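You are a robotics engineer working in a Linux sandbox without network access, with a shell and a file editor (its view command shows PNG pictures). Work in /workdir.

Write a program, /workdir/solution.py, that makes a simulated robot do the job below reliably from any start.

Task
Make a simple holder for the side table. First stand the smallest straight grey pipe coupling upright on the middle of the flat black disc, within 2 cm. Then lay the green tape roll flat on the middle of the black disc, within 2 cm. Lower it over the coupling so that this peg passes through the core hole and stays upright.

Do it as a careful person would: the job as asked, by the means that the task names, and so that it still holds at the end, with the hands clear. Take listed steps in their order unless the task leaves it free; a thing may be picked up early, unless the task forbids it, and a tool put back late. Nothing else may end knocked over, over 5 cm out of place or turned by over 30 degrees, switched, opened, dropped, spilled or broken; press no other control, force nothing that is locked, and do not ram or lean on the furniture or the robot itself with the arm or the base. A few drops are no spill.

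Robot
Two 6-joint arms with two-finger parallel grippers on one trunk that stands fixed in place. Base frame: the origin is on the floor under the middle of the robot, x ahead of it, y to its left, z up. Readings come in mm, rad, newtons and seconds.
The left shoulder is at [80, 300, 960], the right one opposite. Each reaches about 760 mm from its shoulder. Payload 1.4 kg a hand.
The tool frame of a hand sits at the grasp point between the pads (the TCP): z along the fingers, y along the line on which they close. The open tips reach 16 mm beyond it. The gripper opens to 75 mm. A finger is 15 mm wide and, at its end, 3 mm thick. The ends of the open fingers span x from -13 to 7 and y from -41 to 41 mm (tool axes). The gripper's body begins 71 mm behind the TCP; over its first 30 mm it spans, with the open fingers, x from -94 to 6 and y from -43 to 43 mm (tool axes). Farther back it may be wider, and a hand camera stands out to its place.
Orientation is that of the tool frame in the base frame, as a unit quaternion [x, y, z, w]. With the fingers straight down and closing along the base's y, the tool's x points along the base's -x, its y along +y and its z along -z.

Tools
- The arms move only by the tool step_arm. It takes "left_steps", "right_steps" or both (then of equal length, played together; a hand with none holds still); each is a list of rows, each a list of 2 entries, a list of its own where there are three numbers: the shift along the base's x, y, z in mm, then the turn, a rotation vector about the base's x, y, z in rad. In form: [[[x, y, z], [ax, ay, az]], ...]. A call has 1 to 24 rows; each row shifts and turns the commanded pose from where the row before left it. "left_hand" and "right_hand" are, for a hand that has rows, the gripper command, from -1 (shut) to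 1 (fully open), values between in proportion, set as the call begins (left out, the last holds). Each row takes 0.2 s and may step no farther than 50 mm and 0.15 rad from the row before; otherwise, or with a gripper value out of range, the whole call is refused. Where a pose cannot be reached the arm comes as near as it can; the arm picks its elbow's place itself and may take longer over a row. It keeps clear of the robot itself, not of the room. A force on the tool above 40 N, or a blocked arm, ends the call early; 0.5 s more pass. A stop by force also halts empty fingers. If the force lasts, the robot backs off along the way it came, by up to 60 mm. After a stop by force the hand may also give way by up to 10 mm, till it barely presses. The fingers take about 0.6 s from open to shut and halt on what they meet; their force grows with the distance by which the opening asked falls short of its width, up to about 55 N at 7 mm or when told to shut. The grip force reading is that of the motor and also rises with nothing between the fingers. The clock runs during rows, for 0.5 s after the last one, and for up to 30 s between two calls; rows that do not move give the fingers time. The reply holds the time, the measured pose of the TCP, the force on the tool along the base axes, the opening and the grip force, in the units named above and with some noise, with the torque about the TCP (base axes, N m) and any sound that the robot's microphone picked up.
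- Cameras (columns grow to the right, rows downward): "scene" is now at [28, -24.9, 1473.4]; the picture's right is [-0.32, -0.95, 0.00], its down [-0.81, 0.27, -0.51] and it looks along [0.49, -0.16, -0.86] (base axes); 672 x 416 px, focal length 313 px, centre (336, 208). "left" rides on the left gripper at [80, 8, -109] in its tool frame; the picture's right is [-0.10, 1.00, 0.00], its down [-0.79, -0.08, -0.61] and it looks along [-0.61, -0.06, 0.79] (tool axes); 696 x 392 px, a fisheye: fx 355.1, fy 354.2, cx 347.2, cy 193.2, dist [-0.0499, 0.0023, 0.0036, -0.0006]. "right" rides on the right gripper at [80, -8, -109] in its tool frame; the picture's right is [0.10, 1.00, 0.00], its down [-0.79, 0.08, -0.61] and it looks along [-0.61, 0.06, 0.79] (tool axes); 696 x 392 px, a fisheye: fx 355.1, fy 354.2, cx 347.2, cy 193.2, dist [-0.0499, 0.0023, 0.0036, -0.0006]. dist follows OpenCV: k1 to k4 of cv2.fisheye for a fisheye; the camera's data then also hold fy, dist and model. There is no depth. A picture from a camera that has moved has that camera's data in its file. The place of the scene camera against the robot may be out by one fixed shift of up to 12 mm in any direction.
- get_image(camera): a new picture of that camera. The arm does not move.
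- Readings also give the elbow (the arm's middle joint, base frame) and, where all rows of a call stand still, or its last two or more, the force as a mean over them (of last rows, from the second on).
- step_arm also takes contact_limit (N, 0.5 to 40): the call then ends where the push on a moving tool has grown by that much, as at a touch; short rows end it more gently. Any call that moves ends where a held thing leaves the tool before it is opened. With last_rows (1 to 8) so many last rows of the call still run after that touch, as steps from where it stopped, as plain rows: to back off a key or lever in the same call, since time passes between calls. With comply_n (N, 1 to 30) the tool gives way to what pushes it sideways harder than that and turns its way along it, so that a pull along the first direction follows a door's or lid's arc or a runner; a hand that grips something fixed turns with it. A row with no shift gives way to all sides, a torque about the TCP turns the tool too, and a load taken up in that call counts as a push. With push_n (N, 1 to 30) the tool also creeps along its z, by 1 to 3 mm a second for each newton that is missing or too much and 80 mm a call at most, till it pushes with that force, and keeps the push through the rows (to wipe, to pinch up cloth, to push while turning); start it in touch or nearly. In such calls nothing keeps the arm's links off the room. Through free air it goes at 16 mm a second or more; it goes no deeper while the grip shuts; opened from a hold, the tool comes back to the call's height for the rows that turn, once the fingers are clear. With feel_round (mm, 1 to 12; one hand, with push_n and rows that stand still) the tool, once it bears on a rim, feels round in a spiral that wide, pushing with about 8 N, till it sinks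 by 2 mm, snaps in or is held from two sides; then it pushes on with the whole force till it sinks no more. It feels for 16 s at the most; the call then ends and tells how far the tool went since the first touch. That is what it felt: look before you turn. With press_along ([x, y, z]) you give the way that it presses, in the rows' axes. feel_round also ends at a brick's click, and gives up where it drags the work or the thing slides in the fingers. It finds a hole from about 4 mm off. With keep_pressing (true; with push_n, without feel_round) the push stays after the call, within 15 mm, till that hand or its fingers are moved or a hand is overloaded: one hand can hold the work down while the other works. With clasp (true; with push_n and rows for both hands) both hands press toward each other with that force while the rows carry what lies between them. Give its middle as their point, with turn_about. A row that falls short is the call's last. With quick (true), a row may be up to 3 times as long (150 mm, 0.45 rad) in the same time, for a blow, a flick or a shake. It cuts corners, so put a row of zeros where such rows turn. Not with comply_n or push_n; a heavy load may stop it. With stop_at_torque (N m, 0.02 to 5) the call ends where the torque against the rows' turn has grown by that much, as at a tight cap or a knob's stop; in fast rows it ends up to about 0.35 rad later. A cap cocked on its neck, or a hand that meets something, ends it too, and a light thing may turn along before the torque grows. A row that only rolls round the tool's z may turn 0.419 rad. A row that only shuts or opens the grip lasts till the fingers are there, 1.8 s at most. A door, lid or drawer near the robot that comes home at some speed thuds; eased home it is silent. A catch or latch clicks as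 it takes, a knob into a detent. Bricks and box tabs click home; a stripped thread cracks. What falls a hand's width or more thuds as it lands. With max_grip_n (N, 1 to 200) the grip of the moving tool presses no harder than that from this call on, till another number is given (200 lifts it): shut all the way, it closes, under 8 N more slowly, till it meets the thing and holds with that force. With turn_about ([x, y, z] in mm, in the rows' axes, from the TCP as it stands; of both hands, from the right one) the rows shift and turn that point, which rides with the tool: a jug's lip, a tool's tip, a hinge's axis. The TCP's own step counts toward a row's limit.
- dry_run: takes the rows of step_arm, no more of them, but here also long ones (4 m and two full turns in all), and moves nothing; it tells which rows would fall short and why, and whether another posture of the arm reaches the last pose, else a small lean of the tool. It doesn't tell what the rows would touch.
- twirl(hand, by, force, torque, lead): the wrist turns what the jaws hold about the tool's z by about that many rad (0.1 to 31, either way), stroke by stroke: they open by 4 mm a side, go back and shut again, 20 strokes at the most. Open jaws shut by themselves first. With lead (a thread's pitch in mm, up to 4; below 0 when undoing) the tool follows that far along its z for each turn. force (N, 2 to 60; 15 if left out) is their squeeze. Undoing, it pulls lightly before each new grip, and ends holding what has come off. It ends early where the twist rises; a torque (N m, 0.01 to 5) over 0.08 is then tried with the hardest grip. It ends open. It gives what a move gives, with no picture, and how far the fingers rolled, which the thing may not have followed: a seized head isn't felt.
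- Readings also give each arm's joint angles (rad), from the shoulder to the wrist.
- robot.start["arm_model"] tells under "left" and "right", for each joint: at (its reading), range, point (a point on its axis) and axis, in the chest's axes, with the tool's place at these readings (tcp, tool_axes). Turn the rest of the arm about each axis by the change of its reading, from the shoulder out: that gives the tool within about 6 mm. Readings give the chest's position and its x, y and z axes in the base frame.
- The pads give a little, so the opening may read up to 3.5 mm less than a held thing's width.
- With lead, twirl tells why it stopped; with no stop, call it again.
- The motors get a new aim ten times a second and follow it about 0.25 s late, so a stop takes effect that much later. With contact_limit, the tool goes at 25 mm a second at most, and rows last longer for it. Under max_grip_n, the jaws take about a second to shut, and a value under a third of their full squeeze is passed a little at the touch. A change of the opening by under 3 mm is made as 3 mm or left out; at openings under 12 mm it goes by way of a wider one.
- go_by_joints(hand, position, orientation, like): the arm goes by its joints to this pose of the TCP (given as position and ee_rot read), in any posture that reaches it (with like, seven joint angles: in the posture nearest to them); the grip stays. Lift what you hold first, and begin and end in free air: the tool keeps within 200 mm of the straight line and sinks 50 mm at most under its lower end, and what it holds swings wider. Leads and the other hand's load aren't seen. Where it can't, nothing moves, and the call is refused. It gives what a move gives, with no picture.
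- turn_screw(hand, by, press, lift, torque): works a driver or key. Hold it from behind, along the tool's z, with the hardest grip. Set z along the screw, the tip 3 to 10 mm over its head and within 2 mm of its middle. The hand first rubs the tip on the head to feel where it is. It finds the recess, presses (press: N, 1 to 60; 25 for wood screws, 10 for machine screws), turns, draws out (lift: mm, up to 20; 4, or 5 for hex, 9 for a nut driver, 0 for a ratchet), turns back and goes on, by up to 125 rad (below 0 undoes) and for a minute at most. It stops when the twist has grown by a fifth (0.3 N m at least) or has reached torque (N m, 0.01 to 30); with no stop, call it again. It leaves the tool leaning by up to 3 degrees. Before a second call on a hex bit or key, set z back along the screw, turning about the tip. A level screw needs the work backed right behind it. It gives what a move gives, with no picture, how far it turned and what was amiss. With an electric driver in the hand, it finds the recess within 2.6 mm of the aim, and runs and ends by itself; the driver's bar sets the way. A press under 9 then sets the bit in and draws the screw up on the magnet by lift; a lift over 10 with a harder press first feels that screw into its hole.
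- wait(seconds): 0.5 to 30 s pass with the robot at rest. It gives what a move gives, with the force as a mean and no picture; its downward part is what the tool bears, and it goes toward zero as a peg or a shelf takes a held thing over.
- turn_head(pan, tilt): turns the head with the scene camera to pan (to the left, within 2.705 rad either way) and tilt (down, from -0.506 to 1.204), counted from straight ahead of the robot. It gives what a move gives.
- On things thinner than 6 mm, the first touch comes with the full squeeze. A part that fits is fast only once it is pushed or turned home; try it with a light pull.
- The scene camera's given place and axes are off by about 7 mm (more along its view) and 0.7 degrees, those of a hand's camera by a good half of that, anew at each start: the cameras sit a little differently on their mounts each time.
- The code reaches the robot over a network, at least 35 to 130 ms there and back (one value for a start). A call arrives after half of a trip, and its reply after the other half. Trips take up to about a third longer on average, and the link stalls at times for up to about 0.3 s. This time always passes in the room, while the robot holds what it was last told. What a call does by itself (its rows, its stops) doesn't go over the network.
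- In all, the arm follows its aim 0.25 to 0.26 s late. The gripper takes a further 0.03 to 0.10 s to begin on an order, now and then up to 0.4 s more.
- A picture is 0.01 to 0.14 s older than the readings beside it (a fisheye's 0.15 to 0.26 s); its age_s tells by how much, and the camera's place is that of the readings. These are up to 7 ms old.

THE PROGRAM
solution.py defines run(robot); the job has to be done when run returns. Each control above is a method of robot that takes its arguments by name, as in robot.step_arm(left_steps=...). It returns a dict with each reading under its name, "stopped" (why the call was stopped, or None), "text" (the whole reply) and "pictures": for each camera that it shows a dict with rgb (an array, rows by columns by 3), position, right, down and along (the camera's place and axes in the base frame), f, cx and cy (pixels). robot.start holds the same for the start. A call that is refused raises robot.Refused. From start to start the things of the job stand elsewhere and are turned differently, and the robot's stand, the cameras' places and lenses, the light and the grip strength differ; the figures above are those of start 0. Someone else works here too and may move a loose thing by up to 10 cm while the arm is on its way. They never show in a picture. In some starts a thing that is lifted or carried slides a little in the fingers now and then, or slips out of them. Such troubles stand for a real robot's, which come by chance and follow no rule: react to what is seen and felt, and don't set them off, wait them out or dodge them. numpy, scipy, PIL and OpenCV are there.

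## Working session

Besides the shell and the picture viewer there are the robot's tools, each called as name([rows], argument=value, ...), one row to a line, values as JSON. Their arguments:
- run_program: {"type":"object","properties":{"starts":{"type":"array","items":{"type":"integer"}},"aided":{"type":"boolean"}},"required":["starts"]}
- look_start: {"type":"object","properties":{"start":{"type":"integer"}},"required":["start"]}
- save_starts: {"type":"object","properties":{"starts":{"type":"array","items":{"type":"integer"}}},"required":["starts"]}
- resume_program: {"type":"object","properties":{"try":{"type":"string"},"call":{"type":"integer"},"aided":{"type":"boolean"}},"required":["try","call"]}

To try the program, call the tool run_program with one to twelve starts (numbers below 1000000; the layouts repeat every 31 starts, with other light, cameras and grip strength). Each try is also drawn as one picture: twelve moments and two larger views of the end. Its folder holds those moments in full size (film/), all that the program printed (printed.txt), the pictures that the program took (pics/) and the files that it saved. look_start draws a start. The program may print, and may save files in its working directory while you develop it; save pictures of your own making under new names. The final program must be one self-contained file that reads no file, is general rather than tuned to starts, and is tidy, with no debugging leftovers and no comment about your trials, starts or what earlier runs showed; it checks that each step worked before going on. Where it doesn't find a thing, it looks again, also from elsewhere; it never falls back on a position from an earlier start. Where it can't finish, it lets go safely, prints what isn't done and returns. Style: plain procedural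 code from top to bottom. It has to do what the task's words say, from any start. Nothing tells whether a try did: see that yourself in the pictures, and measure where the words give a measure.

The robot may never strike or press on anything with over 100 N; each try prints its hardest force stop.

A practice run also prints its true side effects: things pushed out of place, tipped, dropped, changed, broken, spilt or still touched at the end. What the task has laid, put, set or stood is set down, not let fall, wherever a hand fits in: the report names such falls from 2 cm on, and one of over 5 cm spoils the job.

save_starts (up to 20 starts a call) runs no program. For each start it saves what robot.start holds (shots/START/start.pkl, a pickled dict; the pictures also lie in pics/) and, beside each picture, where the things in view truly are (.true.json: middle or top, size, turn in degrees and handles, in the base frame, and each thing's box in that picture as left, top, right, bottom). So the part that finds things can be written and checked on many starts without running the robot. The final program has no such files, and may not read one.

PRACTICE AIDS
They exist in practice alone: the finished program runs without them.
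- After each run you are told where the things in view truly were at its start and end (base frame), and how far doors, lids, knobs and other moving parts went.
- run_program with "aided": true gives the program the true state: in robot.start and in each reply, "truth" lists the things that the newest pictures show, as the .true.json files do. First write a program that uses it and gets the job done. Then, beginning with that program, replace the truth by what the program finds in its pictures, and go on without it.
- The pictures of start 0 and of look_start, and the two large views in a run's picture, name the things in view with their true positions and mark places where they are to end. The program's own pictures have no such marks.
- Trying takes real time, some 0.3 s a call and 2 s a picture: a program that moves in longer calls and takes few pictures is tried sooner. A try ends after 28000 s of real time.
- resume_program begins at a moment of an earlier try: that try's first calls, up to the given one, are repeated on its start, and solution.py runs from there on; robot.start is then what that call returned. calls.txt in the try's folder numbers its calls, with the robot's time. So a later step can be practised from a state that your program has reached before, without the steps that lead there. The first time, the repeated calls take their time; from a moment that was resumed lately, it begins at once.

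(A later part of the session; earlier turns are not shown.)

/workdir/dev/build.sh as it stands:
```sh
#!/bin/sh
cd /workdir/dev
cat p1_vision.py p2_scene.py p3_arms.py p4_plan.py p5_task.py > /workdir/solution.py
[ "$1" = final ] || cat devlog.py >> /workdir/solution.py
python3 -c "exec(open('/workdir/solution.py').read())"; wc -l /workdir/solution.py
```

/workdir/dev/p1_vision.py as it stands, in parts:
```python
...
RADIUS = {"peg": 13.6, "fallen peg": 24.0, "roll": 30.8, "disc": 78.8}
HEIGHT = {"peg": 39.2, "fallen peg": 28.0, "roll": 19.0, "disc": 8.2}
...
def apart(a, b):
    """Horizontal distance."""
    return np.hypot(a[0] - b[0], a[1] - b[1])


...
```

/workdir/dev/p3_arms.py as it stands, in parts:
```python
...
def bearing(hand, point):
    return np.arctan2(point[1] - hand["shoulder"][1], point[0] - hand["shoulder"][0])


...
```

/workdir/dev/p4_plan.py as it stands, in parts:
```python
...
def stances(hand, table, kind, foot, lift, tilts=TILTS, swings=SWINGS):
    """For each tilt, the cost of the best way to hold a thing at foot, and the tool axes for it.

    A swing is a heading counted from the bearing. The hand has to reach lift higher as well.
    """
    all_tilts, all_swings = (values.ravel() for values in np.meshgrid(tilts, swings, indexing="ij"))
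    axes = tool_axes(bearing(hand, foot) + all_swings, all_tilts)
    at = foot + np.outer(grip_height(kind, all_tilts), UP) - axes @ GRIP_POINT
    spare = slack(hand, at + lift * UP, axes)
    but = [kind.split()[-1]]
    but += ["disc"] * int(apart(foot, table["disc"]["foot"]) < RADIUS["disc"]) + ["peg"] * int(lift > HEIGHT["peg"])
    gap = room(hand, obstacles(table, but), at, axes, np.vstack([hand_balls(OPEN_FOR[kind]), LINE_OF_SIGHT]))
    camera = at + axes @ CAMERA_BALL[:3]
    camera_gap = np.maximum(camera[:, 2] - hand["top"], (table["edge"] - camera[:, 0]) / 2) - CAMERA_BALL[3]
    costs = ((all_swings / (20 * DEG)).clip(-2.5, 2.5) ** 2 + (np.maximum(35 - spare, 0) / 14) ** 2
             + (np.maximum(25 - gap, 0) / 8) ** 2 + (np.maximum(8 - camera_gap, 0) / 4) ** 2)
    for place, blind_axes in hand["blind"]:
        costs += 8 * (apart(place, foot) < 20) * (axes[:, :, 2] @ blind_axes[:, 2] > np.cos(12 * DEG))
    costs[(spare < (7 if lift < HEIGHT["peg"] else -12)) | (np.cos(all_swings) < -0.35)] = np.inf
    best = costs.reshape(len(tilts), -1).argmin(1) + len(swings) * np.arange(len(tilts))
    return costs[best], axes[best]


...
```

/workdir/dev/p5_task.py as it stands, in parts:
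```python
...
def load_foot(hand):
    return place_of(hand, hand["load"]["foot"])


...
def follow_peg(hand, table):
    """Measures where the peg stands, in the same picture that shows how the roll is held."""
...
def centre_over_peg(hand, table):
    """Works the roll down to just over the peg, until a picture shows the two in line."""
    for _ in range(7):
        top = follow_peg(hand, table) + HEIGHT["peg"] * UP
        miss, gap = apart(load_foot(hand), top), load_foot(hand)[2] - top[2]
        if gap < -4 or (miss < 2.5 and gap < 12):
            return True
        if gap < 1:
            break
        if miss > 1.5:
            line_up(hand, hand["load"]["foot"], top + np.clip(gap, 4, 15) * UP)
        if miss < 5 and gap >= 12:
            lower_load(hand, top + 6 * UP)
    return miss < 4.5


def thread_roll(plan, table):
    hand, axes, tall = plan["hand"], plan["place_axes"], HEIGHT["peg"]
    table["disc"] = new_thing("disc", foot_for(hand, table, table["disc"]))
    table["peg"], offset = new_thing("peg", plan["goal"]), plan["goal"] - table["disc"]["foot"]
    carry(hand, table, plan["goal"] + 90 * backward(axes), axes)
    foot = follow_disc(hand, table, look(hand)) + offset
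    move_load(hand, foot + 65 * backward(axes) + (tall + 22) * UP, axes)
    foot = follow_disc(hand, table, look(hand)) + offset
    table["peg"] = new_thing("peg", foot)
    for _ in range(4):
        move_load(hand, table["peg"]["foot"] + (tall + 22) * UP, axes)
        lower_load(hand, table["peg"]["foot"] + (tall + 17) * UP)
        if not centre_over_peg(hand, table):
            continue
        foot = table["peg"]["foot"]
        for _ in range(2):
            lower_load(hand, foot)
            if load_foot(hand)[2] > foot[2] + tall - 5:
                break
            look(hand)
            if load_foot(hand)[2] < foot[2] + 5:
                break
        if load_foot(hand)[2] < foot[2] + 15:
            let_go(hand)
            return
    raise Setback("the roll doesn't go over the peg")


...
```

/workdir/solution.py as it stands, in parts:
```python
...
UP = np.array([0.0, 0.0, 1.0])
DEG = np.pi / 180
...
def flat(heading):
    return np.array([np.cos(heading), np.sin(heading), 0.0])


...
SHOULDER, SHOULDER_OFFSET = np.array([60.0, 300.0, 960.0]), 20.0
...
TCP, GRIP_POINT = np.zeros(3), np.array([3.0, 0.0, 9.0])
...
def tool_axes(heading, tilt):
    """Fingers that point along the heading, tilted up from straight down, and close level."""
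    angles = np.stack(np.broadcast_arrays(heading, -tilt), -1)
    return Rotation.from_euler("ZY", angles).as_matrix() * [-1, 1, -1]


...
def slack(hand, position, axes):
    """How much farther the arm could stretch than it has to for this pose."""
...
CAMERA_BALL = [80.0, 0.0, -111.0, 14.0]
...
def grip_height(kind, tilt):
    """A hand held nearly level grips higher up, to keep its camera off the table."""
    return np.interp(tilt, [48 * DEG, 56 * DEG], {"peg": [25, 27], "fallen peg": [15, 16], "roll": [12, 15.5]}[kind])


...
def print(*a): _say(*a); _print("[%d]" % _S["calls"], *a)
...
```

run_program(starts=[51,52,53,54,55,56,60,71,73,75,76,80], aided=true)

```text
start 51: the program ran to its end; ended at 314 s after 222 calls; force stops 0; side effects: none; picture: runs/014_start51/film.png
truly, at the start (base frame, mm): pipe coupling middle [512.0, 228.0, 880.0], turned -172.0 degrees; reactor disc middle [719.0, 47.0, 863.0], turned -165.0 degrees; insulating tape middle [560.0, -251.0, 869.0], turned 76.0 degrees; thread tape middle [730.0, -322.0, 868.0], turned -180.0 degrees
truly, at the end (base frame, mm): pipe coupling middle [708.0, 48.0, 886.0], turned 171.0 degrees; reactor disc middle [719.0, 47.0, 863.0], turned -165.0 degrees; insulating tape middle [708.0, 49.0, 876.0], turned 111.0 degrees
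[19] PLAN left stand peg cost 2.7 tilt 62 [512. 230.] -> [710.  50.]
[79] PLAN right shift roll cost 5.2 tilt 38 [ 561. -245.] -> [ 532. -150.]
[142] PLAN left thread roll cost 5.2 tilt 58 [ 534. -143.] -> [709.  47.]
[222] Done: the coupling stands on the middle of the disc, with the roll around it.
[222] cpu 38 pics 39

start 52: the program ran to its end; ended at 211 s after 152 calls; force stops 0; side effects: none; picture: runs/014_start52/film.png
truly, at the start (base frame, mm): pipe coupling middle [669.0, 362.0, 880.0], turned -68.0 degrees; reactor disc middle [620.0, 214.0, 863.0], turned 59.0 degrees; insulating tape middle [550.0, -81.0, 869.0], turned 92.0 degrees; thread tape middle [730.0, -69.0, 868.0], turned -180.0 degrees; pipe coupling middle [691.0, 679.0, 892.0], turned -176.0 degrees
truly, at the end (base frame, mm): pipe coupling middle [624.0, 214.0, 886.0], turned -104.0 degrees; reactor disc middle [620.0, 214.0, 863.0], turned 59.0 degrees; insulating tape middle [623.0, 214.0, 876.0], turned 126.0 degrees
[19] PLAN left stand peg cost 1.1 tilt 42 [673. 363.] -> [621. 207.]
[77] PLAN left thread roll cost 0.1 tilt 42 [554. -95.] -> [622. 208.]
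[152] Done: the coupling stands on the middle of the disc, with the roll around it.
[152] cpu 23 pics 27

start 53: the program ran to its end; ended at 289 s after 224 calls; force stops 0; side effects: none; picture: runs/014_start53/film.png
truly, at the start (base frame, mm): pipe coupling middle [603.0, 133.0, 880.0], turned -9.0 degrees; reactor disc middle [597.0, -73.0, 863.0], turned 37.0 degrees; insulating tape middle [574.0, -316.0, 869.0], turned -124.0 degrees; thread tape middle [730.0, -342.0, 868.0], turned -180.0 degrees; parts tray middle [720.0, 570.0, 915.0], turned -177.0 degrees; pipe elbow middle [786.0, 495.0, 883.0], turned -167.0 degrees; pipe coupling middle [691.0, 629.0, 892.0], turned -176.0 degrees
truly, at the end (base frame, mm): pipe coupling middle [599.0, -76.0, 886.0], turned -45.0 degrees; reactor disc middle [597.0, -73.0, 863.0], turned 37.0 degrees; insulating tape middle [599.0, -76.0, 876.0], turned -100.0 degrees
[20] PLAN left stand peg cost 1.0 tilt 52 [603. 131.] -> [598. -72.]
[29] Setback: the peg isn't seen where it was.
[42] PLAN left stand peg cost 1.0 tilt 52 [636. 210.] -> [598. -72.]
[105] PLAN right thread roll cost 0.0 tilt 40 [ 575. -321.] -> [599. -75.]
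[224] Done: the coupling stands on the middle of the disc, with the roll around it.
[224] cpu 38 pics 37

start 54: the program ran to its end; ended at 208 s after 160 calls; force stops 0; side effects: none; picture: runs/014_start54/film.png
truly, at the start (base frame, mm): pipe coupling middle [602.0, 368.0, 880.0], turned -56.0 degrees; reactor disc middle [630.0, 181.0, 863.0], turned 108.0 degrees; insulating tape middle [592.0, -20.0, 869.0], turned -178.0 degrees; thread tape middle [730.0, -76.0, 868.0], turned -180.0 degrees
truly, at the end (base frame, mm): pipe coupling middle [633.0, 180.0, 886.0], turned -85.0 degrees; reactor disc middle [630.0, 181.0, 863.0], turned 108.0 degrees; insulating tape middle [634.0, 180.0, 876.0], turned -160.0 degrees
[19] PLAN left stand peg cost 0.8 tilt 48 [602. 365.] -> [629. 172.]
[80] PLAN left thread roll cost 0.0 tilt 40 [589.  -7.] -> [631. 174.]
[160] Done: the coupling stands on the middle of the disc, with the roll around it.
[160] cpu 23 pics 28

start 55: the program ran to its end; ended at 291 s after 218 calls; force stops 0; side effects: none; picture: runs/014_start55/film.png
truly, at the start (base frame, mm): pipe coupling middle [556.0, 324.0, 880.0], turned 146.0 degrees; reactor disc middle [606.0, 187.0, 863.0], turned 8.0 degrees; insulating tape middle [687.0, -56.0, 869.0], turned 7.0 degrees; thread tape middle [773.0, -200.0, 868.0], turned -180.0 degrees; pipe coupling middle [691.0, 729.0, 892.0], turned -176.0 degrees
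truly, at the end (base frame, mm): pipe coupling middle [607.0, 185.0, 886.0], turned 133.0 degrees; reactor disc middle [606.0, 187.0, 863.0], turned 8.0 degrees; insulating tape middle [608.0, 186.0, 876.0], turned 35.0 degrees
[19] PLAN left stand peg cost 0.0 tilt 38 [556. 324.] -> [606. 182.]
[84] PLAN right shift roll cost 0.7 tilt 50 [688. -52.] -> [526. -50.]
[142] PLAN left thread roll cost 0.0 tilt 38 [542. -47.] -> [607. 181.]
[218] Done: the coupling stands on the middle of the disc, with the roll around it.
[218] cpu 32 pics 38

start 56: the program ran to its end; ended at 207 s after 155 calls; force stops 0; side effects: none; picture: runs/014_start56/film.png
truly, at the start (base frame, mm): pipe coupling middle [662.0, 281.0, 880.0], turned 118.0 degrees; reactor disc middle [661.0, -56.0, 863.0], turned 101.0 degrees; insulating tape middle [587.0, -248.0, 869.0], turned 130.0 degrees; thread tape middle [730.0, -211.0, 868.0], turned -180.0 degrees
truly, at the end (base frame, mm): pipe coupling middle [663.0, -55.0, 886.0], turned 87.0 degrees; reactor disc middle [661.0, -56.0, 863.0], turned 101.0 degrees; insulating tape middle [663.0, -55.0, 876.0], turned 147.0 degrees
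[20] PLAN left stand peg cost 4.9 tilt 60 [663. 289.] -> [659. -49.]
[84] PLAN right thread roll cost 1.1 tilt 54 [ 589. -245.] -> [661. -48.]
[155] Done: the coupling stands on the middle of the disc, with the roll around it.
[155] cpu 25 pics 27

start 60: the program ran to its end; ended at 406 s after 265 calls; force stops 0; side effects: none; picture: runs/014_start60/film.png
truly, at the start (base frame, mm): pipe coupling middle [644.0, 126.0, 880.0], turned -16.0 degrees; reactor disc middle [758.0, -104.0, 863.0], turned 127.0 degrees; insulating tape middle [585.0, -334.0, 869.0], turned 173.0 degrees; thread tape middle [730.0, -352.0, 868.0], turned -180.0 degrees
truly, at the end (base frame, mm): pipe coupling middle [750.0, -108.0, 886.0], turned -45.0 degrees; reactor disc middle [758.0, -104.0, 863.0], turned 127.0 degrees; insulating tape middle [749.0, -108.0, 876.0], turned -168.0 degrees
[20] PLAN left shift peg cost 6.7 tilt 42 [646. 129.] -> [531. -50.]
[79] Setback: no hand can move the peg as needed.
[90] Setback: no hand can move the peg as needed.
[101] PLAN right stand peg cost 6.5 tilt 62 [532. -54.] -> [ 748. -109.]
[110] Setback: the peg isn't seen where it was.
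[122] Setback: no hand can move the peg as needed.
[133] PLAN right stand peg cost 6.6 tilt 62 [ 540. -144.] -> [ 748. -109.]
[191] PLAN right thread roll cost 16.4 tilt 60 [ 586. -337.] -> [ 750. -113.]
[265] Done: the coupling stands on the middle of the disc, with the roll around it.
[265] cpu 77 pics 52

start 71: the program ran to its end; ended at 225 s after 172 calls; force stops 0; side effects: none; picture: runs/014_start71/film.png
truly, at the start (base frame, mm): pipe coupling middle [603.0, 124.0, 880.0], turned 43.0 degrees; reactor disc middle [718.0, -30.0, 863.0], turned 168.0 degrees; insulating tape middle [552.0, -197.0, 869.0], turned 22.0 degrees; thread tape middle [730.0, -375.0, 868.0], turned -180.0 degrees
truly, at the end (base frame, mm): pipe coupling middle [707.0, -34.0, 886.0], turned 26.0 degrees; reactor disc middle [718.0, -30.0, 863.0], turned 168.0 degrees; insulating tape middle [709.0, -35.0, 876.0], turned 32.0 degrees
[20] PLAN right stand peg cost 3.2 tilt 60 [603. 123.] -> [707. -25.]
[80] PLAN right thread roll cost 5.7 tilt 58 [ 553. -195.] -> [707. -26.]
[172] Done: the coupling stands on the middle of the disc, with the roll around it.
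[172] cpu 27 pics 29

start 73: the program ran to its end; ended at 224 s after 160 calls; force stops 0; side effects: none; picture: runs/014_start73/film.png
truly, at the start (base frame, mm): pipe coupling middle [523.0, 45.0, 880.0], turned 102.0 degrees; reactor disc middle [747.0, -164.0, 863.0], turned -150.0 degrees; insulating tape middle [520.0, -214.0, 869.0], turned 156.0 degrees; thread tape middle [730.0, -387.0, 868.0], turned -180.0 degrees; parts tray middle [720.0, 570.0, 915.0], turned -177.0 degrees; pipe elbow middle [786.0, 495.0, 883.0], turned -167.0 degrees; pipe coupling middle [691.0, 629.0, 892.0], turned -176.0 degrees
truly, at the end (base frame, mm): pipe coupling middle [737.0, -167.0, 886.0], turned 77.0 degrees; reactor disc middle [747.0, -164.0, 863.0], turned -150.0 degrees; insulating tape middle [739.0, -167.0, 876.0], turned 155.0 degrees
[20] PLAN right stand peg cost 1.9 tilt 58 [522.  54.] -> [ 738. -160.]
[81] PLAN right thread roll cost 3.0 tilt 58 [ 520. -212.] -> [ 739. -163.]
[160] Done: the coupling stands on the middle of the disc, with the roll around it.
[160] cpu 25 pics 28

start 75: the program ran to its end; ended at 300 s after 227 calls; force stops 0; side effects: none; picture: runs/014_start75/film.png
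truly, at the start (base frame, mm): pipe coupling middle [531.0, 155.0, 880.0], turned -125.0 degrees; reactor disc middle [732.0, 94.0, 863.0], turned -108.0 degrees; insulating tape middle [572.0, -263.0, 869.0], turned -118.0 degrees; thread tape middle [730.0, -250.0, 868.0], turned -180.0 degrees; parts tray middle [720.0, 520.0, 915.0], turned -177.0 degrees; pipe elbow middle [786.0, 445.0, 883.0], turned -167.0 degrees
truly, at the end (base frame, mm): pipe coupling middle [724.0, 99.0, 886.0], turned -125.0 degrees; reactor disc middle [732.0, 94.0, 863.0], turned -108.0 degrees; insulating tape middle [725.0, 98.0, 876.0], turned -89.0 degrees
[19] PLAN left stand peg cost 2.3 tilt 60 [531. 156.] -> [724.  98.]
[81] PLAN right shift roll cost 3.9 tilt 38 [ 573. -269.] -> [ 534. -150.]
[139] PLAN left thread roll cost 4.2 tilt 58 [ 544. -156.] -> [724.  99.]
[227] Done: the coupling stands on the middle of the disc, with the roll around it.
[227] cpu 41 pics 40

start 76: the program ran to its end; ended at 227 s after 166 calls; force stops 0; side effects: none; picture: runs/014_start76/film.png
truly, at the start (base frame, mm): pipe coupling middle [649.0, 377.0, 880.0], turned 166.0 degrees; reactor disc middle [741.0, 180.0, 863.0], turned -167.0 degrees; insulating tape middle [603.0, -3.0, 869.0], turned -150.0 degrees; thread tape middle [730.0, -61.0, 868.0], turned -180.0 degrees
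truly, at the end (base frame, mm): pipe coupling middle [735.0, 180.0, 886.0], turned 151.0 degrees; reactor disc middle [741.0, 180.0, 863.0], turned -167.0 degrees; insulating tape middle [738.0, 181.0, 876.0], turned -130.0 degrees
[19] PLAN left stand peg cost 3.8 tilt 60 [652. 377.] -> [736. 185.]
[82] PLAN left thread roll cost 9.8 tilt 56 [602.  -3.] -> [735. 185.]
[166] Done: the coupling stands on the middle of the disc, with the roll around it.
[166] cpu 26 pics 28

start 80: the program ran to its end; ended at 208 s after 149 calls; force stops 0; side effects: none; picture: runs/014_start80/film.png
truly, at the start (base frame, mm): pipe coupling middle [544.0, 145.0, 880.0], turned -34.0 degrees; reactor disc middle [735.0, 75.0, 863.0], turned -3.0 degrees; insulating tape middle [563.0, -114.0, 869.0], turned -12.0 degrees; thread tape middle [772.0, -200.0, 868.0], turned -180.0 degrees
truly, at the end (base frame, mm): pipe coupling middle [725.0, 78.0, 886.0], turned -31.0 degrees; reactor disc middle [735.0, 75.0, 863.0], turned -3.0 degrees; insulating tape middle [725.0, 77.0, 876.0], turned -12.0 degrees
[19] PLAN left stand peg cost 3.0 tilt 62 [545. 135.] -> [722.  66.]
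[81] PLAN left thread roll cost 7.5 tilt 58 [ 563. -109.] -> [723.  68.]
[149] Done: the coupling stands on the middle of the disc, with the roll around it.
[149] cpu 25 pics 29
```

```bash
cd /workdir/runs/014_start60; grep -n "scene\|inspected\|PLAN\|Setback\|disc foot" dev.txt | cut -c1-220 | head -50; echo; awk '/PLAN/{c++} c>=4' dev.txt | cut -c1-200 | grep -v "load in\|roll foot" | sed -n 22,110p
```

```text
5:scene {'disc': array([765.9, -97.4, 864.6]), 'edge': 482.0, 'roll': array([ 594.4, -332. ,  864.6]), 'peg': array([646. , 131.4, 864.6]), 'clutter': 134}
8:  pic 2 disc foot [760.6 -96.2 851.6] moved [-5.4  1.2 -8.4] lean [1.2 0.7] share 0.96 121 err [ 2.6  7.8 -7.3] tilt 0
11:inspected left lean [ 0.6 -1.1 -0.3] top 858.2 mount [  80.4    7.2 -109.8] 79.0
15:  pic 3 disc foot [ 757.6 -103.4  854. ] moved [-4.6 -4.4 -6. ] lean [1. 1.] share 0.97 122 err [-0.3  0.5 -4.9] tilt 0
18:inspected right lean [ 1.1 -0.7 -0.6] top 857.1 mount [  85.8   -4.5 -111.3] 80.0
23:PLAN left shift peg cost 6.7 tilt 42 [646. 129.] -> [531. -50.]
73:scene {'disc': array([766. , -97.3, 864.6]), 'edge': 482.0, 'roll': array([ 594.4, -332.2,  864.6]), 'peg': array([536.9, -50.1, 864.6]), 'clutter': 153}
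76:  pic 12 disc foot [ 759.  -106.4  857.1] moved [-7.  -9.1  0. ] lean [-0.   0.2] share 0.98 123 err [ 1.  -2.4 -1.8] tilt 0
79:inspected right lean [ 1.2 -0.9 -0.6] top 858.1 mount [  85.8   -4.5 -111.3] 80.0
83:Setback: no hand can move the peg as needed.
85:scene {'disc': array([767.9, -96.1, 865.2]), 'edge': 486.0, 'roll': array([ 596.5, -331.2,  865.2]), 'peg': array([537.9, -48.4, 865.2]), 'clutter': 144}
88:  pic 15 disc foot [ 759.4 -106.2  857.9] moved [ -8.5 -10.2  -0.2] lean [0.  0.1] share 0.98 123 err [ 1.4 -2.2 -1. ] tilt 0
91:inspected right lean [ 1.2 -1.  -0.6] top 858.2 mount [  85.8   -4.5 -111.3] 80.0
95:Setback: no hand can move the peg as needed.
97:scene {'disc': array([ 764.2, -101.2,  863.4]), 'edge': 482.0, 'roll': array([ 590.2, -333.7,  863.4]), 'peg': array([534.4, -53.5, 863.4]), 'clutter': 143}
100:  pic 18 disc foot [ 759.7 -106.5  858.8] moved [-4.5 -5.4  0.6] lean [-0.2 -0.2] share 0.97 122 err [ 1.7 -2.5 -0.1] tilt 0
103:inspected right lean [ 1.1 -0.9 -0.5] top 858.3 mount [  85.9   -4.6 -111.4] 82.0
107:PLAN right stand peg cost 6.5 tilt 62 [532. -54.] -> [ 748. -109.]
116:Setback: the peg isn't seen where it was.
119:scene {'disc': array([766.6, -97.4, 864. ]), 'edge': 482.0, 'roll': array([ 594.7, -332. ,  864. ]), 'peg': array([ 546.8, -140.1,  864. ]), 'clutter': 137}
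122:  pic 23 disc foot [ 760.1 -108.2  858.1] moved [ -6.5 -10.7  -0.2] lean [-0.  0.] share 0.98 123 err [ 2.1 -4.2 -0.8] tilt 0
125:inspected right lean [ 1.  -0.9 -0.5] top 858.3 mount [  85.9   -4.6 -111.4] 82.0
129:Setback: no hand can move the peg as needed.
131:scene {'disc': array([767.6, -96.1, 865.7]), 'edge': 486.0, 'roll': array([ 595.5, -330.8,  865.7]), 'peg': array([ 547.9, -138.8,  865.7]), 'clutter': 122}
134:  pic 26 disc foot [ 759.3 -105.2  858.1] moved [-8.3 -9.1 -0.2] lean [0.2 0. ] share 0.96 121 err [ 1.3 -1.3 -0.8] tilt 0
137:inspected right lean [ 1.2 -0.9 -0.6] top 857.9 mount [  85.9   -4.6 -111.4] 82.0
141:PLAN right stand peg cost 6.6 tilt 62 [ 540. -144.] -> [ 748. -109.]
168:  pic 33 disc foot [ 761.1 -107.   859.2] moved [ 1.7 -1.3  1.3] lean [ 0.4 -0.2] share 0.75 94 err [ 3.  -3.   0.3] tilt 0
172:  pic 34 disc foot [ 761.7 -106.8  859.7] moved [1.  0.7 1. ] lean [ 0.  -0.2] share 0.74 86 err [ 3.7 -2.8  0.8] tilt 0
187:  pic 35 disc foot [ 761.1 -107.2  857.9] moved [-0.4 -0.4 -1.7] lean [-0.8  1.4] share 0.52 57 err [ 3.2 -3.1 -1. ] tilt 0
194:scene {'disc': array([767.5, -96.1, 865.9]), 'edge': 486.0, 'roll': array([ 595.2, -330.3,  865.9]), 'peg': array([ 768.2, -101.5,  865.9]), 'clutter': 132}
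197:  pic 37 disc foot [ 762.3 -107.8  863.3] moved [ -5.1 -11.6   4.8] lean [ 0.1 -1. ] share 0.92 116 err [ 4.2 -3.8  4.4] tilt 0
201:inspected right lean [ 1.  -0.9 -0.5] top 858.7 mount [  85.9   -4.6 -111.4] 82.0
205:PLAN right thread roll cost 16.4 tilt 60 [ 586. -337.] -> [ 750. -113.]
233:  pic 45 disc foot [ 759.3 -104.2  859.8] moved [-0.7  3.9  1. ] lean [ 0.5 -0.5] share 0.71 89 err [ 1.2 -0.2  0.9] tilt 0
237:  pic 46 disc foot [ 760.1 -103.7  858.6] moved [ 1.2  1.  -0.1] lean [0.  0.1] share 0.74 76 err [ 2.1  0.3 -0.3] tilt 0
245:  pic 47 disc foot [ 760.5 -103.7  858.3] moved [ 0.2 -0.1 -0.5] lean [ 0.1 -0.1] share 0.59 44 err [ 2.5  0.3 -0.6] tilt 0
254:  pic 48 disc foot [ 760.3 -103.6  859.5] moved [-0.1  0.2  1.3] lean [-0.  -0.2] share 0.64 58 err [2.3 0.4 0.6] tilt 0
280:scene {'disc': array([766.6, -96. , 866.8]), 'edge': 482.0, 'roll': array([757. , -99.6, 866.8]), 'peg': array([ 780.2, -103.8,  866.8]), 'clutter': 149}
283:  pic 52 disc foot [ 757.5 -105.9  855.5] moved [-9.1 -9.9 -4. ] lean [-0.4  0.5] share 0.90 114 err [-0.5 -1.8 -3.4] tilt 0
286:inspected right lean [ 1.  -0.9 -0.8] top 858.1 mount [  85.9   -4.6 -111.4] 82.0

    223 t353 r cmd [25.4 11.1 39. ]  at [681.7, -127.6, 951.9] F [-7. -2. -1.] g 60.8 
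  pic 46 disc foot [ 760.1 -103.7  858.6] moved [ 1.2  1.  -0.1] lean [0.  0.1] share 0.74 76 err [ 2.1  0.3 -0.3] tilt 0
    226 t357 r cmd [61.4 17.  -2.1] [ 1.4 -4.4  0.2] at [742.9, -110.3, 950.2] F [5. 1. 0.] g 60.8 
lower call 226
    227 t358 r cmd [ 0.2 -0.1 -3. ]  at [743.2, -110.2, 947.7] F [-5. -1.  0.] g 60.8 
    228 t358 r cmd [ 0.  0. -3.]  at [743.6, -110.2, 948.0] F [2. 1. 2.] g 60.8 
    229 t359 r cmd [ 0.  0. -3.]  at [743.3, -110.1, 942.1] F [8. 2. 2.] g 60.8 
  pic 47 disc foot [ 760.5 -103.7  858.3] moved [ 0.2 -0.1 -0.5] lean [ 0.1 -0.1] share 0.59 44 err [ 2.5  0.3 -0.6] tilt 0
  pic 47 peg foot [ 752.  -107.7  864.1] moved [ 1.   0.7 -0.1] lean [-0.  0.] share 0.82 51 err [ 2.   0.3 -2.3] tilt 1
lower call 231
    232 t363 r cmd [ 0.4  0.3 -3. ]  at [743.9, -109.7, 941.8] F [0. 0. 2.] g 60.8 
    233 t364 r cmd [ 0.1 -0.1 -3. ]  at [743.7, -110.3, 937.0] F [0. 0. 2.] g 60.8 
    234 t364 r cmd [ 0.  0. -3.]  at [744.4, -109.9, 936.4] F [-0. -0.  1.] g 60.8 
    235 t365 r cmd [ 0.  0. -3.]  at [743.7, -110.0, 931.3] F [0. 1. 1.] g 60.8 
  pic 48 disc foot [ 760.3 -103.6  859.5] moved [-0.1  0.2  1.3] lean [-0.  -0.2] share 0.64 58 err [2.3 0.4 0.6] tilt 0
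  pic 48 peg foot [ 751.3 -107.8  865.8] moved [-0.4 -0.4  0.4] lean [-0.2 -0. ] share 0.77 43 err [ 1.2  0.3 -0.6] tilt 1
lower call 237
    238 t369 r cmd [ 0. -0. -3.]  at [744.4, -109.7, 929.5] F [-0. -0.  2.] g 60.8 
    239 t369 r cmd [-0.5 -0.1 -3. ]  at [743.2, -109.9, 920.7] F [2. 0. 0.] g 60.8 
    240 t370 r cmd [ 0.3  0.  -3. ]  at [744.1, -110.0, 921.5] F [1. 0. 0.] g 60.8 
    241 t371 r cmd [-0.3  0.  -3. ]  at [743.6, -109.8, 917.6] F [1. 0. 1.] g 60.8 
    242 t372 r cmd [ 0.1 -0.1 -3. ]  at [743.3, -110.2, 914.2] F [ 2. -0.  2.] g 60.8 
    243 t373 r cmd [ 0.3  0.2 -3. ]  at [744.0, -109.4, 913.8] F [-0.  1.  2.] g 60.8 
    244 t374 r cmd [-0.2 -0.3 -3. ]  at [744.2, -109.9, 911.8] F [ 0. -0.  1.] g 60.8 
    245 t374 r cmd [-0.4 -0.  -3. ]  at [743.4, -110.1, 905.4] F [3. 1. 2.] g 60.8 
    246 t375 r cmd [ 0.1  0.1 -3. ]  at [743.0, -110.2, 903.1] F [-2. -1.  1.] g 60.8 
    247 t376 r cmd [ 0.5  0.2 -3. ]  at [744.0, -109.9, 902.0] F [-0. -0.  1.] g 60.8 
    248 t377 r cmd [ 0.  0. -3.]  at [744.2, -109.8, 900.2] F [ 1. -1.  1.] g 60.8 
    249 t378 r cmd [ 0.  0. -3.]  at [744.5, -109.5, 898.9] F [-2. -2.  2.] g 60.8 
lower call 251
let_go call 253
    254 t384 r cmd [0. 0. 0.]  at [744.3, -109.9, 899.4] F [-0. -1.  0.] g 74.7 
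    255 t385 r cmd [-3.9 -1.  12. ]  at [743.1, -109.7, 901.4] F [12.  4.  1.] g 74.7 
    256 t386 r cmd [-33.9  -8.8  40. ]  at [707.4, -119.2, 933.3] F [ 5.  1. -1.] g 74.7 
    257 t387 r cmd [-9.6 -2.7 61.1]  at [698.8, -122.2, 990.5] F [-1. -0. -2.] g 74.7 
    258 t392 r cmd [-438.8 -277.8    3.9] [  5.9  54.4 -38.6] at [261.1, -398.5, 1007.4] F [1. 0. 2.] g 74.7 
scene {'disc': array([766.6, -96. , 866.8]), 'edge': 482.0, 'roll': array([757. , -99.6, 866.8]), 'peg': array([ 780.2, -103.8,  866.8]), 'clutter': 149}
    261 t398 r cmd [255.7 230.4 -13. ] [ -1.5 -14.2  42.6] at [513.4, -168.9, 997.5] F [-7. -4. -2.] g 74.7 
    262 t400 r cmd [0. 0. 0.]  at [513.5, -168.8, 997.6] F [-6. -2. -2.] g 74.7 
  pic 52 disc foot [ 757.5 -105.9  855.5] moved [-9.1 -9.9 -4. ] lean [-0.4  0.5] share 0.90 114 err [-0.5 -1.8 -3.4] tilt 0
  pic 52 peg foot [ 751.  -108.8  864.4] moved [ 1.5 -0.4 -0. ] lean [-0.  0.] share 0.82 33 err [ 1.  -0.8 -2. ] tilt 1
inspected right lean [ 1.  -0.9 -0.8] top 858.1 mount [  85.9   -4.6 -111.4] 82.0
    265 t406 r cmd [-253.5 -231.2   -4.5] [  1.3  15.9 -42.2] at [265.2, -398.8, 990.8] F [ 2. -1.  2.] g 74.7 
Done: the coupling stands on the middle of the disc, with the roll around it.
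cpu 77 pics 52
```

```bash
cd /workdir/runs/014_start53; awk '/PLAN/{c++} c>=3' dev.txt | cut -c1-170 | sed -n 25,190p
```

```text
    131 t187 r cmd [-30.1 101.7  -3.2] [ 0.2  0.  12.4] at [546.2, -214.8, 921.6] F [5. 0. 0.] g 60.8 
    132 t188 r cmd [-33.5 103.8  -5.6] [-0.5  0.1 12.7] at [509.0, -111.5, 917.1] F [-2. -2. -1.] g 60.8 
  pic 26 roll foot [ 512.1 -109.9  895.8] moved [-0.2 -0.1  0.1] lean [ 0.1 -0.1] share 0.88 74 err [-0.9  3.1  5.3] tilt 0
  load in tool [11.5  0.  18.4] [-66.    0.9 -75.1] slack 140 tilt 41.4
  pic 26 disc foot [597.1 -71.4 864.9] moved [-0.6  0.3  2.4] lean [0.1 0.1] share 0.87 47 err [0.1 1.6 6. ] tilt 0
    135 t192 r cmd [26.4 10.4 36.4]  at [536.5, -99.7, 959.8] F [-4. -2. -3.] g 60.8 
    136 t193 r cmd [-1.5 -1.4 -6.3]  at [537.4, -99.8, 958.8] F [1. 0. 2.] g 60.8 
    137 t194 r cmd [-1.3 -0.9 -3.7] [-0.4  1.7 -0.2] at [533.8, -101.8, 947.3] F [-5. -2. -2.] g 60.8 
    138 t195 r cmd [1.4 0.7 4.4]  at [537.1, -100.7, 954.8] F [-5. -2. -1.] g 60.8 
  pic 27 roll foot [540.2 -99.3 933.4] moved [ 0.1 -0.  -0. ] lean [-0.4  0.1] share 0.93 78 err [-0.8  1.8  4.9] tilt 0
  load in tool [11.5 -0.  18.5] [-65.8   1.1 -75.3] slack 94 tilt 40.9
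  pic 27 disc foot [597.7 -71.7 864.8] moved [ 0.5 -0.2 -0.2] lean [0.1 0.1] share 0.87 53 err [0.7 1.3 5.9] tilt 0
    141 t198 r cmd [59.  24.5 -1.4]  at [597.7, -74.8, 953.7] F [-8. -3. -2.] g 60.8 
lower call 141
    142 t199 r cmd [-1.  -0.8 -3. ]  at [596.2, -76.0, 948.8] F [5. 2. 2.] g 60.8 
  pic 28 roll foot [599.2 -74.6 927. ] moved [ 0.1  0.1 -0.1] lean [-0.5  0.3] share 0.88 74 err [-0.8  2.5  5.5] tilt 1
  load in tool [11.5 -0.  18.6] [-65.7   1.1 -75.4] slack 38 tilt 40.6
  pic 28 disc foot [596.1 -70.  864.3] moved [-1.6  1.9 -0.5] lean [-0.1 -0.2] share 0.72 34 err [-0.9  3.   5.4] tilt 0
  pic 28 peg foot [595.6 -74.6 871.5] moved [-1.7 -1.8  1.2] lean [-0.2  0. ] share 0.89 43 err [-3.4  1.5  5.1] tilt 1
line_up call 144
    145 t202 r cmd [-2.5 -0.   0. ]  at [594.1, -76.3, 943.9] F [6. 2. 1.] g 60.8 
    146 t203 r cmd [-0.9  0.3  1.5]  at [592.9, -76.6, 942.0] F [7. 2. 1.] g 60.8 
lower call 146
    147 t204 r cmd [ 0.  0. -3.]  at [591.9, -77.0, 938.1] F [-0. -0. -0.] g 60.8 
  pic 29 roll foot [594.3 -75.9 916.7] moved [-0.1 -0.   0.1] lean [-0.8  1.7] share 0.92 77 err [-1.4  3.3  6.2] tilt 2
  load in tool [11.5  0.  18.4] [-65.8   1.  -75.3] slack 41 tilt 39.3
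  pic 29 disc foot [596.7 -69.2 865.9] moved [0.9 0.7 1.6] lean [ 0.1 -0.3] share 0.76 35 err [-0.3  3.8  7. ] tilt 0
  pic 29 peg foot [597.6 -73.3 872.4] moved [1.5 0.8 0.6] lean [-0.  0.] share 0.83 30 err [-1.4  2.7  6. ] tilt 1
line_up call 149
    150 t208 r cmd [2.3 1.8 0. ]  at [593.5, -75.7, 941.6] F [-4. -2. -2.] g 60.8 
    151 t209 r cmd [1.1 0.8 0. ]  at [595.5, -74.7, 945.6] F [-6. -3. -2.] g 60.8 
  pic 30 roll foot [598.3 -73.2 924. ] moved [ 0.1  0.  -0. ] lean [-0.5  1. ] share 0.94 79 err [-1.6  3.8  5.5] tilt 1
  load in tool [11.5  0.  18.5] [-65.8   0.9 -75.3] slack 39 tilt 40.0
  pic 30 disc foot [596.  -69.2 865.3] moved [-0.4  0.2 -0.6] lean [0.  0.1] share 0.73 32 err [-1.   3.8  6.4] tilt 0
  pic 30 peg foot [594.9 -74.2 871.1] moved [-2.4 -1.  -0.2] lean [-0.2 -0.1] share 0.73 35 err [-4.2  1.9  4.7] tilt 1
line_up call 153
    154 t212 r cmd [-2.4 -0.7  0. ]  at [595.4, -74.7, 945.5] F [5. 2. 1.] g 60.8 
    155 t213 r cmd [-2.3 -0.6  0.1]  at [590.9, -75.6, 936.2] F [8. 3. 1.] g 60.8 
    156 t214 r cmd [1.1 0.1 6.6]  at [591.9, -75.4, 942.9] F [-2. -1. -2.] g 60.8 
lower call 156
    157 t215 r cmd [ 0.  0. -3.]  at [592.0, -75.4, 943.0] F [6. 2. 2.] g 60.8 
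    158 t216 r cmd [ 0.  0. -3.]  at [592.2, -75.4, 940.5] F [2. 1. 1.] g 60.8 
  pic 31 roll foot [594.5 -74.2 919.1] moved [-0.1 -0.  -0. ] lean [-0.8  1.8] share 0.93 78 err [-1.2  3.   6.6] tilt 2
  load in tool [11.6  0.  18.5] [-65.9   0.8 -75.2] slack 40 tilt 39.2
  pic 31 disc foot [596.6 -69.4 865.9] moved [ 0.5 -0.2  0.6] lean [-0.1 -0.1] share 0.75 36 err [-0.4  3.6  7. ] tilt 0
  pic 31 peg foot [598.1 -72.8 872.1] moved [2.8 1.4 0.2] lean [-0.1 -0. ] share 0.62 25 err [-0.9  3.2  5.7] tilt 1
line_up call 160
    161 t219 r cmd [2.5 0.9 0. ]  at [593.5, -74.2, 944.3] F [4. 0. 0.] g 60.8 
    162 t220 r cmd [1.4 0.  0. ]  at [593.6, -74.5, 944.1] F [-4. -2. -2.] g 60.8 
    163 t221 r cmd [1.4 0.2 0. ]  at [597.0, -73.5, 949.6] F [-6. -4. -3.] g 60.8 
    164 t222 r cmd [-1.2 -0.6  0. ]  at [597.0, -73.5, 949.8] F [ 1. -0.  0.] g 60.8 
    165 t223 r cmd [-1.2 -0.6  0. ]  at [596.0, -73.5, 947.8] F [4. 1. 1.] g 60.8 
  pic 32 roll foot [598.8 -72.1 926.1] moved [ 0.1 -0.   0. ] lean [-0.4  0.9] share 0.90 76 err [-1.   2.9  5.6] tilt 1
  load in tool [11.5 -0.  18.5] [-65.8   1.  -75.3] slack 38 tilt 40.2
  pic 32 disc foot [596.2 -69.3 865.6] moved [-0.3  0.  -0.3] lean [-0. -0.] share 0.72 33 err [-0.8  3.7  6.7] tilt 0
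  pic 32 peg foot [596.7 -73.5 872.6] moved [-1.1 -0.7  1. ] lean [-0.2  0. ] share 0.79 38 err [-2.3  2.6  6.2] tilt 1
line_up call 167
    168 t227 r cmd [-1.5 -1.   0. ]  at [592.7, -75.7, 939.7] F [5. 1. 0.] g 60.8 
    169 t228 r cmd [1.1 0.6 5.4]  at [592.9, -76.0, 943.9] F [-3. -1. -3.] g 60.8 
    170 t229 r cmd [0.9 0.9 2.5]  at [595.2, -74.0, 952.4] F [-4. -2. -1.] g 60.8 
    171 t230 r cmd [-0.9 -0.6  0. ]  at [595.3, -74.2, 952.7] F [3. 2. 0.] g 60.8 
    172 t231 r cmd [-1.  -0.5  0. ]  at [594.1, -74.7, 951.1] F [4. 2. 0.] g 60.8 
lower call 172
    173 t232 r cmd [-0.  -0.1 -3. ]  at [593.6, -75.8, 947.1] F [11.  5.  2.] g 60.8 
    174 t232 r cmd [ 0.3  0.6 -3. ]  at [593.7, -74.6, 945.6] F [4. 1. 2.] g 60.8 
    175 t233 r cmd [ 0.2 -0.1 -3. ]  at [592.7, -75.0, 940.1] F [6. 2. 0.] g 60.8 
  pic 33 roll foot [595.1 -73.8 918.5] moved [0. 0. 0.] lean [-0.7  1.7] share 0.93 78 err [-0.6  3.3  6. ] tilt 2
  load in tool [11.5 -0.  18.5] [-65.7   1.1 -75.4] slack 40 tilt 39.2
  pic 33 disc foot [596.5 -69.6 865.8] moved [ 0.3 -0.3  0.2] lean [-0.   0.1] share 0.74 35 err [-0.5  3.4  6.9] tilt 0
  pic 33 peg foot [598.2 -73.  872. ] moved [1.1 0.8 0.2] lean [-0.1 -0. ] share 0.60 24 err [-0.9  3.   5.6] tilt 1
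line_up call 177
    178 t237 r cmd [2.1 0.6 0. ]  at [594.5, -75.1, 943.4] F [-0. -0. -1.] g 60.8 
    179 t238 r cmd [0.7 0.5 0. ]  at [595.8, -73.9, 946.6] F [-5. -1. -1.] g 60.8 
  pic 34 roll foot [598.5 -72.5 925.1] moved [-0.1 -0.   0. ] lean [-0.3  0.9] share 0.96 81 err [-0.3  2.5  5.6] tilt 1
  load in tool [11.5  0.  18.4] [-65.7   0.8 -75.4] slack 38 tilt 40.1
  pic 34 disc foot [596.3 -69.8 865.4] moved [-0.3 -0.2 -0.4] lean [ 0. -0.] share 0.68 30 err [-0.7  3.2  6.5] tilt 0
  pic 34 peg foot [596.5 -74.2 872.3] moved [-1.4 -0.9  1. ] lean [-0.1  0.1] share 0.85 37 err [-2.5  1.8  5.9] tilt 1
line_up call 181
    182 t241 r cmd [-1.5 -1.2  0. ]  at [595.5, -74.5, 945.6] F [3. 2. 2.] g 60.8 
    183 t242 r cmd [-1.2 -0.7  0.7]  at [593.0, -75.9, 940.1] F [ 2.  1. -0.] g 60.8 
    184 t243 r cmd [0.7 0.3 4.6]  at [593.1, -76.4, 941.9] F [-2. -0. -3.] g 60.8 
    185 t244 r cmd [0.7 0.7 3.3]  at [594.9, -74.5, 950.1] F [-5. -2. -2.] g 60.8 
    186 t245 r cmd [-0.8 -0.7  0. ]  at [595.0, -74.6, 950.2] F [-2. -0. -2.] g 60.8 
    187 t246 r cmd [-0.9 -0.7  0. ]  at [595.0, -74.6, 950.4] F [ 1.  1. -0.] g 60.8 
lower call 187
    188 t247 r cmd [-0.7 -0.6 -3. ]  at [592.0, -75.5, 943.3] F [13.  6.  2.] g 60.8 
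    189 t248 r cmd [ 1.2  0.  -3. ]  at [592.5, -76.3, 941.5] F [4. 2. 1.] g 60.8 
    190 t248 r cmd [ 0.  0. -3.]  at [593.7, -76.3, 941.4] F [5. 2. 0.] g 60.8 
    191 t249 r cmd [ 0.  0. -3.]  at [593.3, -76.6, 935.6] F [4. 2. 0.] g 60.8 
lower call 191
    192 t250 r cmd [ 0.4  0.7 -3. ]  at [594.3, -76.0, 936.3] F [5. 2. 2.] g 60.8 
    193 t251 r cmd [-0.2  0.3 -3. ]  at [594.0, -76.0, 933.3] F [4. 2. 1.] g 60.8 
    194 t252 r cmd [-0.1  0.3 -3. ]  at [594.2, -75.8, 931.1] F [4. 2. 2.] g 60.8 
    195 t252 r cmd [-0.2  0.2 -3. ]  at [594.4, -74.5, 929.7] F [9. 4. 2.] g 60.8 
    196 t253 r cmd [-0.4 -0.6 -3. ]  at [593.2, -75.7, 923.5] F [9. 3. 2.] g 60.8 
    197 t254 r cmd [ 0.4  0.1 -3. ]  at [593.7, -75.6, 922.0] F [5. 1. 1.] g 60.8 
    198 t255 r cmd [ 0.1  0.1 -3. ]  at [594.1, -75.5, 920.7] F [4. 2. 1.] g 60.8 
    199 t255 r cmd [-0.2 -0.  -3. ]  at [592.9, -75.9, 915.8] F [-1.  0. -0.] g 60.8 
    200 t256 r cmd [ 0.6  0.2 -3. ]  at [594.9, -75.5, 916.1] F [4. 2. 2.] g 60.8 
    201 t257 r cmd [-0.7 -0.  -3. ]  at [593.9, -75.0, 913.2] F [4. 1. 1.] g 60.8 
    202 t258 r cmd [-0.1 -0.3 -3. ]  at [593.1, -75.7, 908.4] F [-3. -1. -0.] g 60.8 
    203 t258 r cmd [ 0.4  0.1 -3. ]  at [594.3, -75.5, 908.2] F [4. 2. 2.] g 60.8 
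    204 t259 r cmd [-0.3 -0.  -3. ]  at [593.5, -74.1, 906.2] F [6. 2. 3.] g 60.8 
    205 t260 r cmd [ 0.1 -0.9 -3. ]  at [593.7, -75.9, 902.5] F [2. 1. 1.] g 60.8 
    206 t261 r cmd [ 0.   0.2 -3. ]  at [593.9, -76.3, 901.3] F [2. 0. 2.] g 60.8 
    207 t261 r cmd [-0.1  0.4 -3. ]  at [593.4, -76.0, 899.4] F [1. 0. 1.] g 60.8 
    208 t262 r cmd [ 0.2  0.3 -3. ]  at [593.8, -75.6, 897.1] F [1. 1. 1.] g 60.8 
    209 t263 r cmd [ 0.  0. -3.]  at [594.4, -75.4, 896.1] F [ 1. -0.  1.] g 60.8 
    210 t264 r cmd [ 0.  0. -3.]  at [594.8, -74.7, 894.0] F [4. 2. 2.] g 60.8 
  pic 35 roll foot [597.7 -73.4 872.2] moved [-0.1 -0.1  0. ] lean [-0.1  0.3] share 0.81 68 err [-1.2  2.7  5.7] tilt 0
  load in tool [11.6 -0.  18.4] [-65.9   1.  -75.2] slack 61 tilt 40.9
let_go call 212
    213 t267 r cmd [0. 0. 0.]  at [594.8, -74.8, 893.5] F [-1. -1.  2.] g 74.8 
    214 t268 r cmd [ 0.  0. 12.]  at [593.1, -76.1, 894.9] F [-4. -2. -1.] g 74.8 
    215 t270 r cmd [-32.1 -14.   40. ]  at [565.0, -88.1, 934.7] F [5. 2. 0.] g 74.8 
    216 t271 r cmd [ 0.   0.  65.7]  at [564.5, -88.9, 999.8] F [-1. -0. -2.] g 74.8 
    217 t275 r cmd [-304.5 -311.1    0.6] [  0.6  31.4 -47.9] at [262.6, -399.2, 1003.7] F [ 2. -1.  2.] g 74.8 
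scene {'disc': array([597.6, -70.7, 859.4]), 'edge': 478.0, 'roll': array([598.8, -71.7, 859.4]), 'peg': array([615.4, -76.7, 859.4]), 'clutter': 164}
    220 t281 r cmd [224.6 281.4  -3.3] [ -0.4 -14.9  49.3] at [484.4, -120.9, 1001.7] F [-4. -2. -3.] g 74.8 
    221 t282 r cmd [0. 0. 0.]  at [484.4, -120.8, 1001.8] F [-5. -3. -2.] g 74.8 
  pic 37 disc foot [597.4 -72.1 862. ] moved [-0.2 -1.4 -3.4] lean [-0.1  0.2] share 0.94 119 err [0.4 0.9 3.1] tilt 0
  pic 37 roll foot [599.4 -74.5 868.9] moved [ 1.6 -2.7  0.5] lean [ 0.  -0.2] share 0.87 73 err [0.4 1.5 2.4] tilt 0
  pic 37 peg foot [598.8 -75.1 868.8] moved [-0.7 -0.6 -0. ] lean [-0.  0.] share 0.72 29 err [-0.2  0.9  2.4] tilt 1
inspected right lean [ 1.3  1.  -0.6] top 862.4 mount [  70.    -7.3 -105.4] 78.0
    224 t289 r cmd [-224.4 -279.3   -4.4] [  0.5  15.9 -49.1] at [260.5, -396.6, 996.1] F [2. 1. 2.] g 74.8 
Done: the coupling stands on the middle of the disc, with the roll around it.
cpu 38 pics 37
```

```bash
cd /workdir/dev; cat > t_far.py <<'E'
exec(open('/workdir/solution.py').read().split('# ---- development')[0])
np.set_printoptions(suppress=True,precision=1,linewidth=200)
hand={"shoulder":SHOULDER*[1,-1,1],"lean":np.eye(3)}
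for kind,lift in (("peg",12),("peg",0),("roll",51),("roll",45)):
  print(kind,lift)
  for r in (700,714,725,735):
    row=[]
    for tilt in (56,58,60,62,64,66,70,74):
        foot=hand["shoulder"]*[1,1,0]+r*flat(0.27)+(858+6)*UP
        ax=tool_axes(0.27,tilt*DEG); at=foot+grip_height(kind,tilt*DEG)*UP-ax@GRIP_POINT
        row.append(slack(hand,at+lift*UP,ax))
    print(r,np.array(row))
for tilt in (56,58,60,62,64,66,70,74):
    ax=tool_axes(0,tilt*DEG);print(tilt,'camera over foot', (ax@(np.array(CAMERA_BALL[:3])-GRIP_POINT))[2]-14+27, 'roll',(ax@(np.array(CAMERA_BALL[:3])-GRIP_POINT))[2]-14+15.5)
E
python3 t_far.py; grep -n "slack" /workdir/runs/014_start60/dev.txt | cut -c1-150 | head -20
```

```text
peg 12
700 [ 1.9  9.4 16.6 23.6 30.3 36.7 48.6 59.2]
714 [-11.7  -4.3   2.9   9.8  16.5  22.9  34.8  45.3]
725 [-22.4 -15.   -7.9  -0.9   5.7  12.1  23.9  34.4]
735 [-32.1 -24.8 -17.6 -10.7  -4.1   2.2  14.   24.5]
peg 0
700 [ 4.6 12.  19.  25.9 32.5 38.7 50.3 60.6]
714 [-9.  -1.8  5.3 12.1 18.7 24.9 36.5 46.6]
725 [-19.8 -12.5  -5.5   1.3   7.8  14.   25.5  35.7]
735 [-29.6 -22.4 -15.3  -8.6  -2.1   4.1  15.6  25.7]
roll 51
700 [-5.2  2.4  9.9 17.2 24.2 30.9 43.6 55. ]
714 [-18.7 -11.   -3.6   3.6  10.6  17.3  29.9  41.2]
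725 [-29.3 -21.6 -14.2  -7.   -0.1   6.6  19.1  30.4]
735 [-38.9 -31.3 -23.9 -16.7  -9.8  -3.1   9.3  20.5]
roll 45
700 [-3.6  4.1 11.5 18.7 25.6 32.3 44.8 56. ]
714 [-17.   -9.4  -2.1   5.1  12.   18.7  31.1  42.2]
725 [-27.6 -20.1 -12.7  -5.6   1.3   7.9  20.3  31.4]
735 [-37.3 -29.8 -22.4 -15.3  -8.5  -1.9  10.5  21.5]
56 camera over foot 16.26725532975141 roll 4.767255329751411
58 camera over foot 11.29060830393977 roll -0.20939169606023
60 camera over foot 6.31604390859826 roll -5.18395609140174
62 camera over foot 1.3496228841695412 roll -10.150377115830459
64 camera over foot -3.602603950346559 roll -15.102603950346559
66 camera over foot -8.53460306938424 roll -20.03460306938424
70 camera over foot -18.31391460143469 roll -29.81391460143469
74 camera over foot -27.940667889210644 roll -39.440667889210644
42:  load in tool [16.1  0.2 25.8] [-68.1  -0.2 -73.2] slack 27 tilt 40.0
46:  load in tool [16.4  0.2 25.2] [-68.3   0.6 -73. ] slack 54 tilt 43.6
162:  load in tool [26.5  0.6 23. ] [-90.1   1.5 -43.3] slack 206 tilt 63.2
167:  load in tool [26.4  0.7 23.1] [-90.3   1.4 -42.9] slack 82 tilt 64.3
171:  load in tool [26.4  0.7 23.1] [-90.4   1.4 -42.6] slack 16 tilt 63.9
186:  load in tool [26.6  0.5 22.9] [-91.4   1.4 -40.4] slack 16 tilt 64.2
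227:  load in tool [17.8  0.3 17.6] [-87.2   0.  -48.9] slack 177 tilt 60.9
232:  load in tool [18.1  0.3 17.5] [-87.3  -0.3 -48.8] slack 89 tilt 60.3
236:  load in tool [18.1  0.3 17.4] [-87.3  -0.4 -48.8] slack 50 tilt 59.9
244:  load in tool [18.   0.2 17.5] [-87.2  -0.4 -48.9] slack 7 tilt 64.5
253:  load in tool [18.1  0.3 17.4] [-87.2  -0.4 -48.9] slack 10 tilt 64.5
270:  load in tool [18.2  0.2 17.2] [-87.   -0.4 -49.2] slack 16 tilt 64.5
273:  load in tool [18.1  0.2 17.3] [-87.1  -0.3 -49.1] slack 16 tilt 64.5
```

```bash
cd /workdir/dev; python3 - <<'E'
def sub(f,a,b):
    s=open(f).read(); assert s.count(a)==1,(f,a,s.count(a)); open(f,'w').write(s.replace(a,b))
sub('p4_plan.py','''    but = [kind.split()[-1]]
    but += ["disc"] * int(apart(foot, table["disc"]["foot"]) < RADIUS["disc"]) + ["peg"] * int(lift > HEIGHT["peg"])
''','''    on_disc = bool(apart(foot, table["disc"]["foot"]) < RADIUS["disc"])
    but = [kind.split()[-1]] + ["disc"] * on_disc + ["peg"] * (lift > HEIGHT["peg"])
''')
sub('p4_plan.py','''    costs[(spare < (7 if lift < HEIGHT["peg"] else -12)) | (np.cos(all_swings) < -0.35)] = np.inf
''','''    costs[(spare < (-20 if lift and on_disc else 7)) | (np.cos(all_swings) < -0.35)] = np.inf
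''')
sub('p4_plan.py','''    A swing is a heading counted from the bearing. The hand has to reach lift higher as well.
''','''    A swing is a heading counted from the bearing. The hand has to reach lift higher as well,
    though over the disc it may gain the last of its reach by raising the fingers.
''')
sub('p5_task.py','''    for _ in range(7):
        top = follow_peg(hand, table) + HEIGHT["peg"] * UP
        miss, gap = apart(load_foot(hand), top), load_foot(hand)[2] - top[2]
        if gap < -4 or (miss < 2.5 and gap < 12):
            return True
''','''    for attempt in range(7):
        top = follow_peg(hand, table) + HEIGHT["peg"] * UP
        miss, gap = apart(load_foot(hand), top), load_foot(hand)[2] - top[2]
        if gap < -4 or (miss < 2.5 + attempt / 4 and gap < 12 + attempt):
            return True
''')
sub('p5_task.py','''        if load_foot(hand)[2] < foot[2] + 15:
''','''        if load_foot(hand)[2] < foot[2] + 17:
''')
E
./build.sh
```

```text
1260 /workdir/solution.py
```

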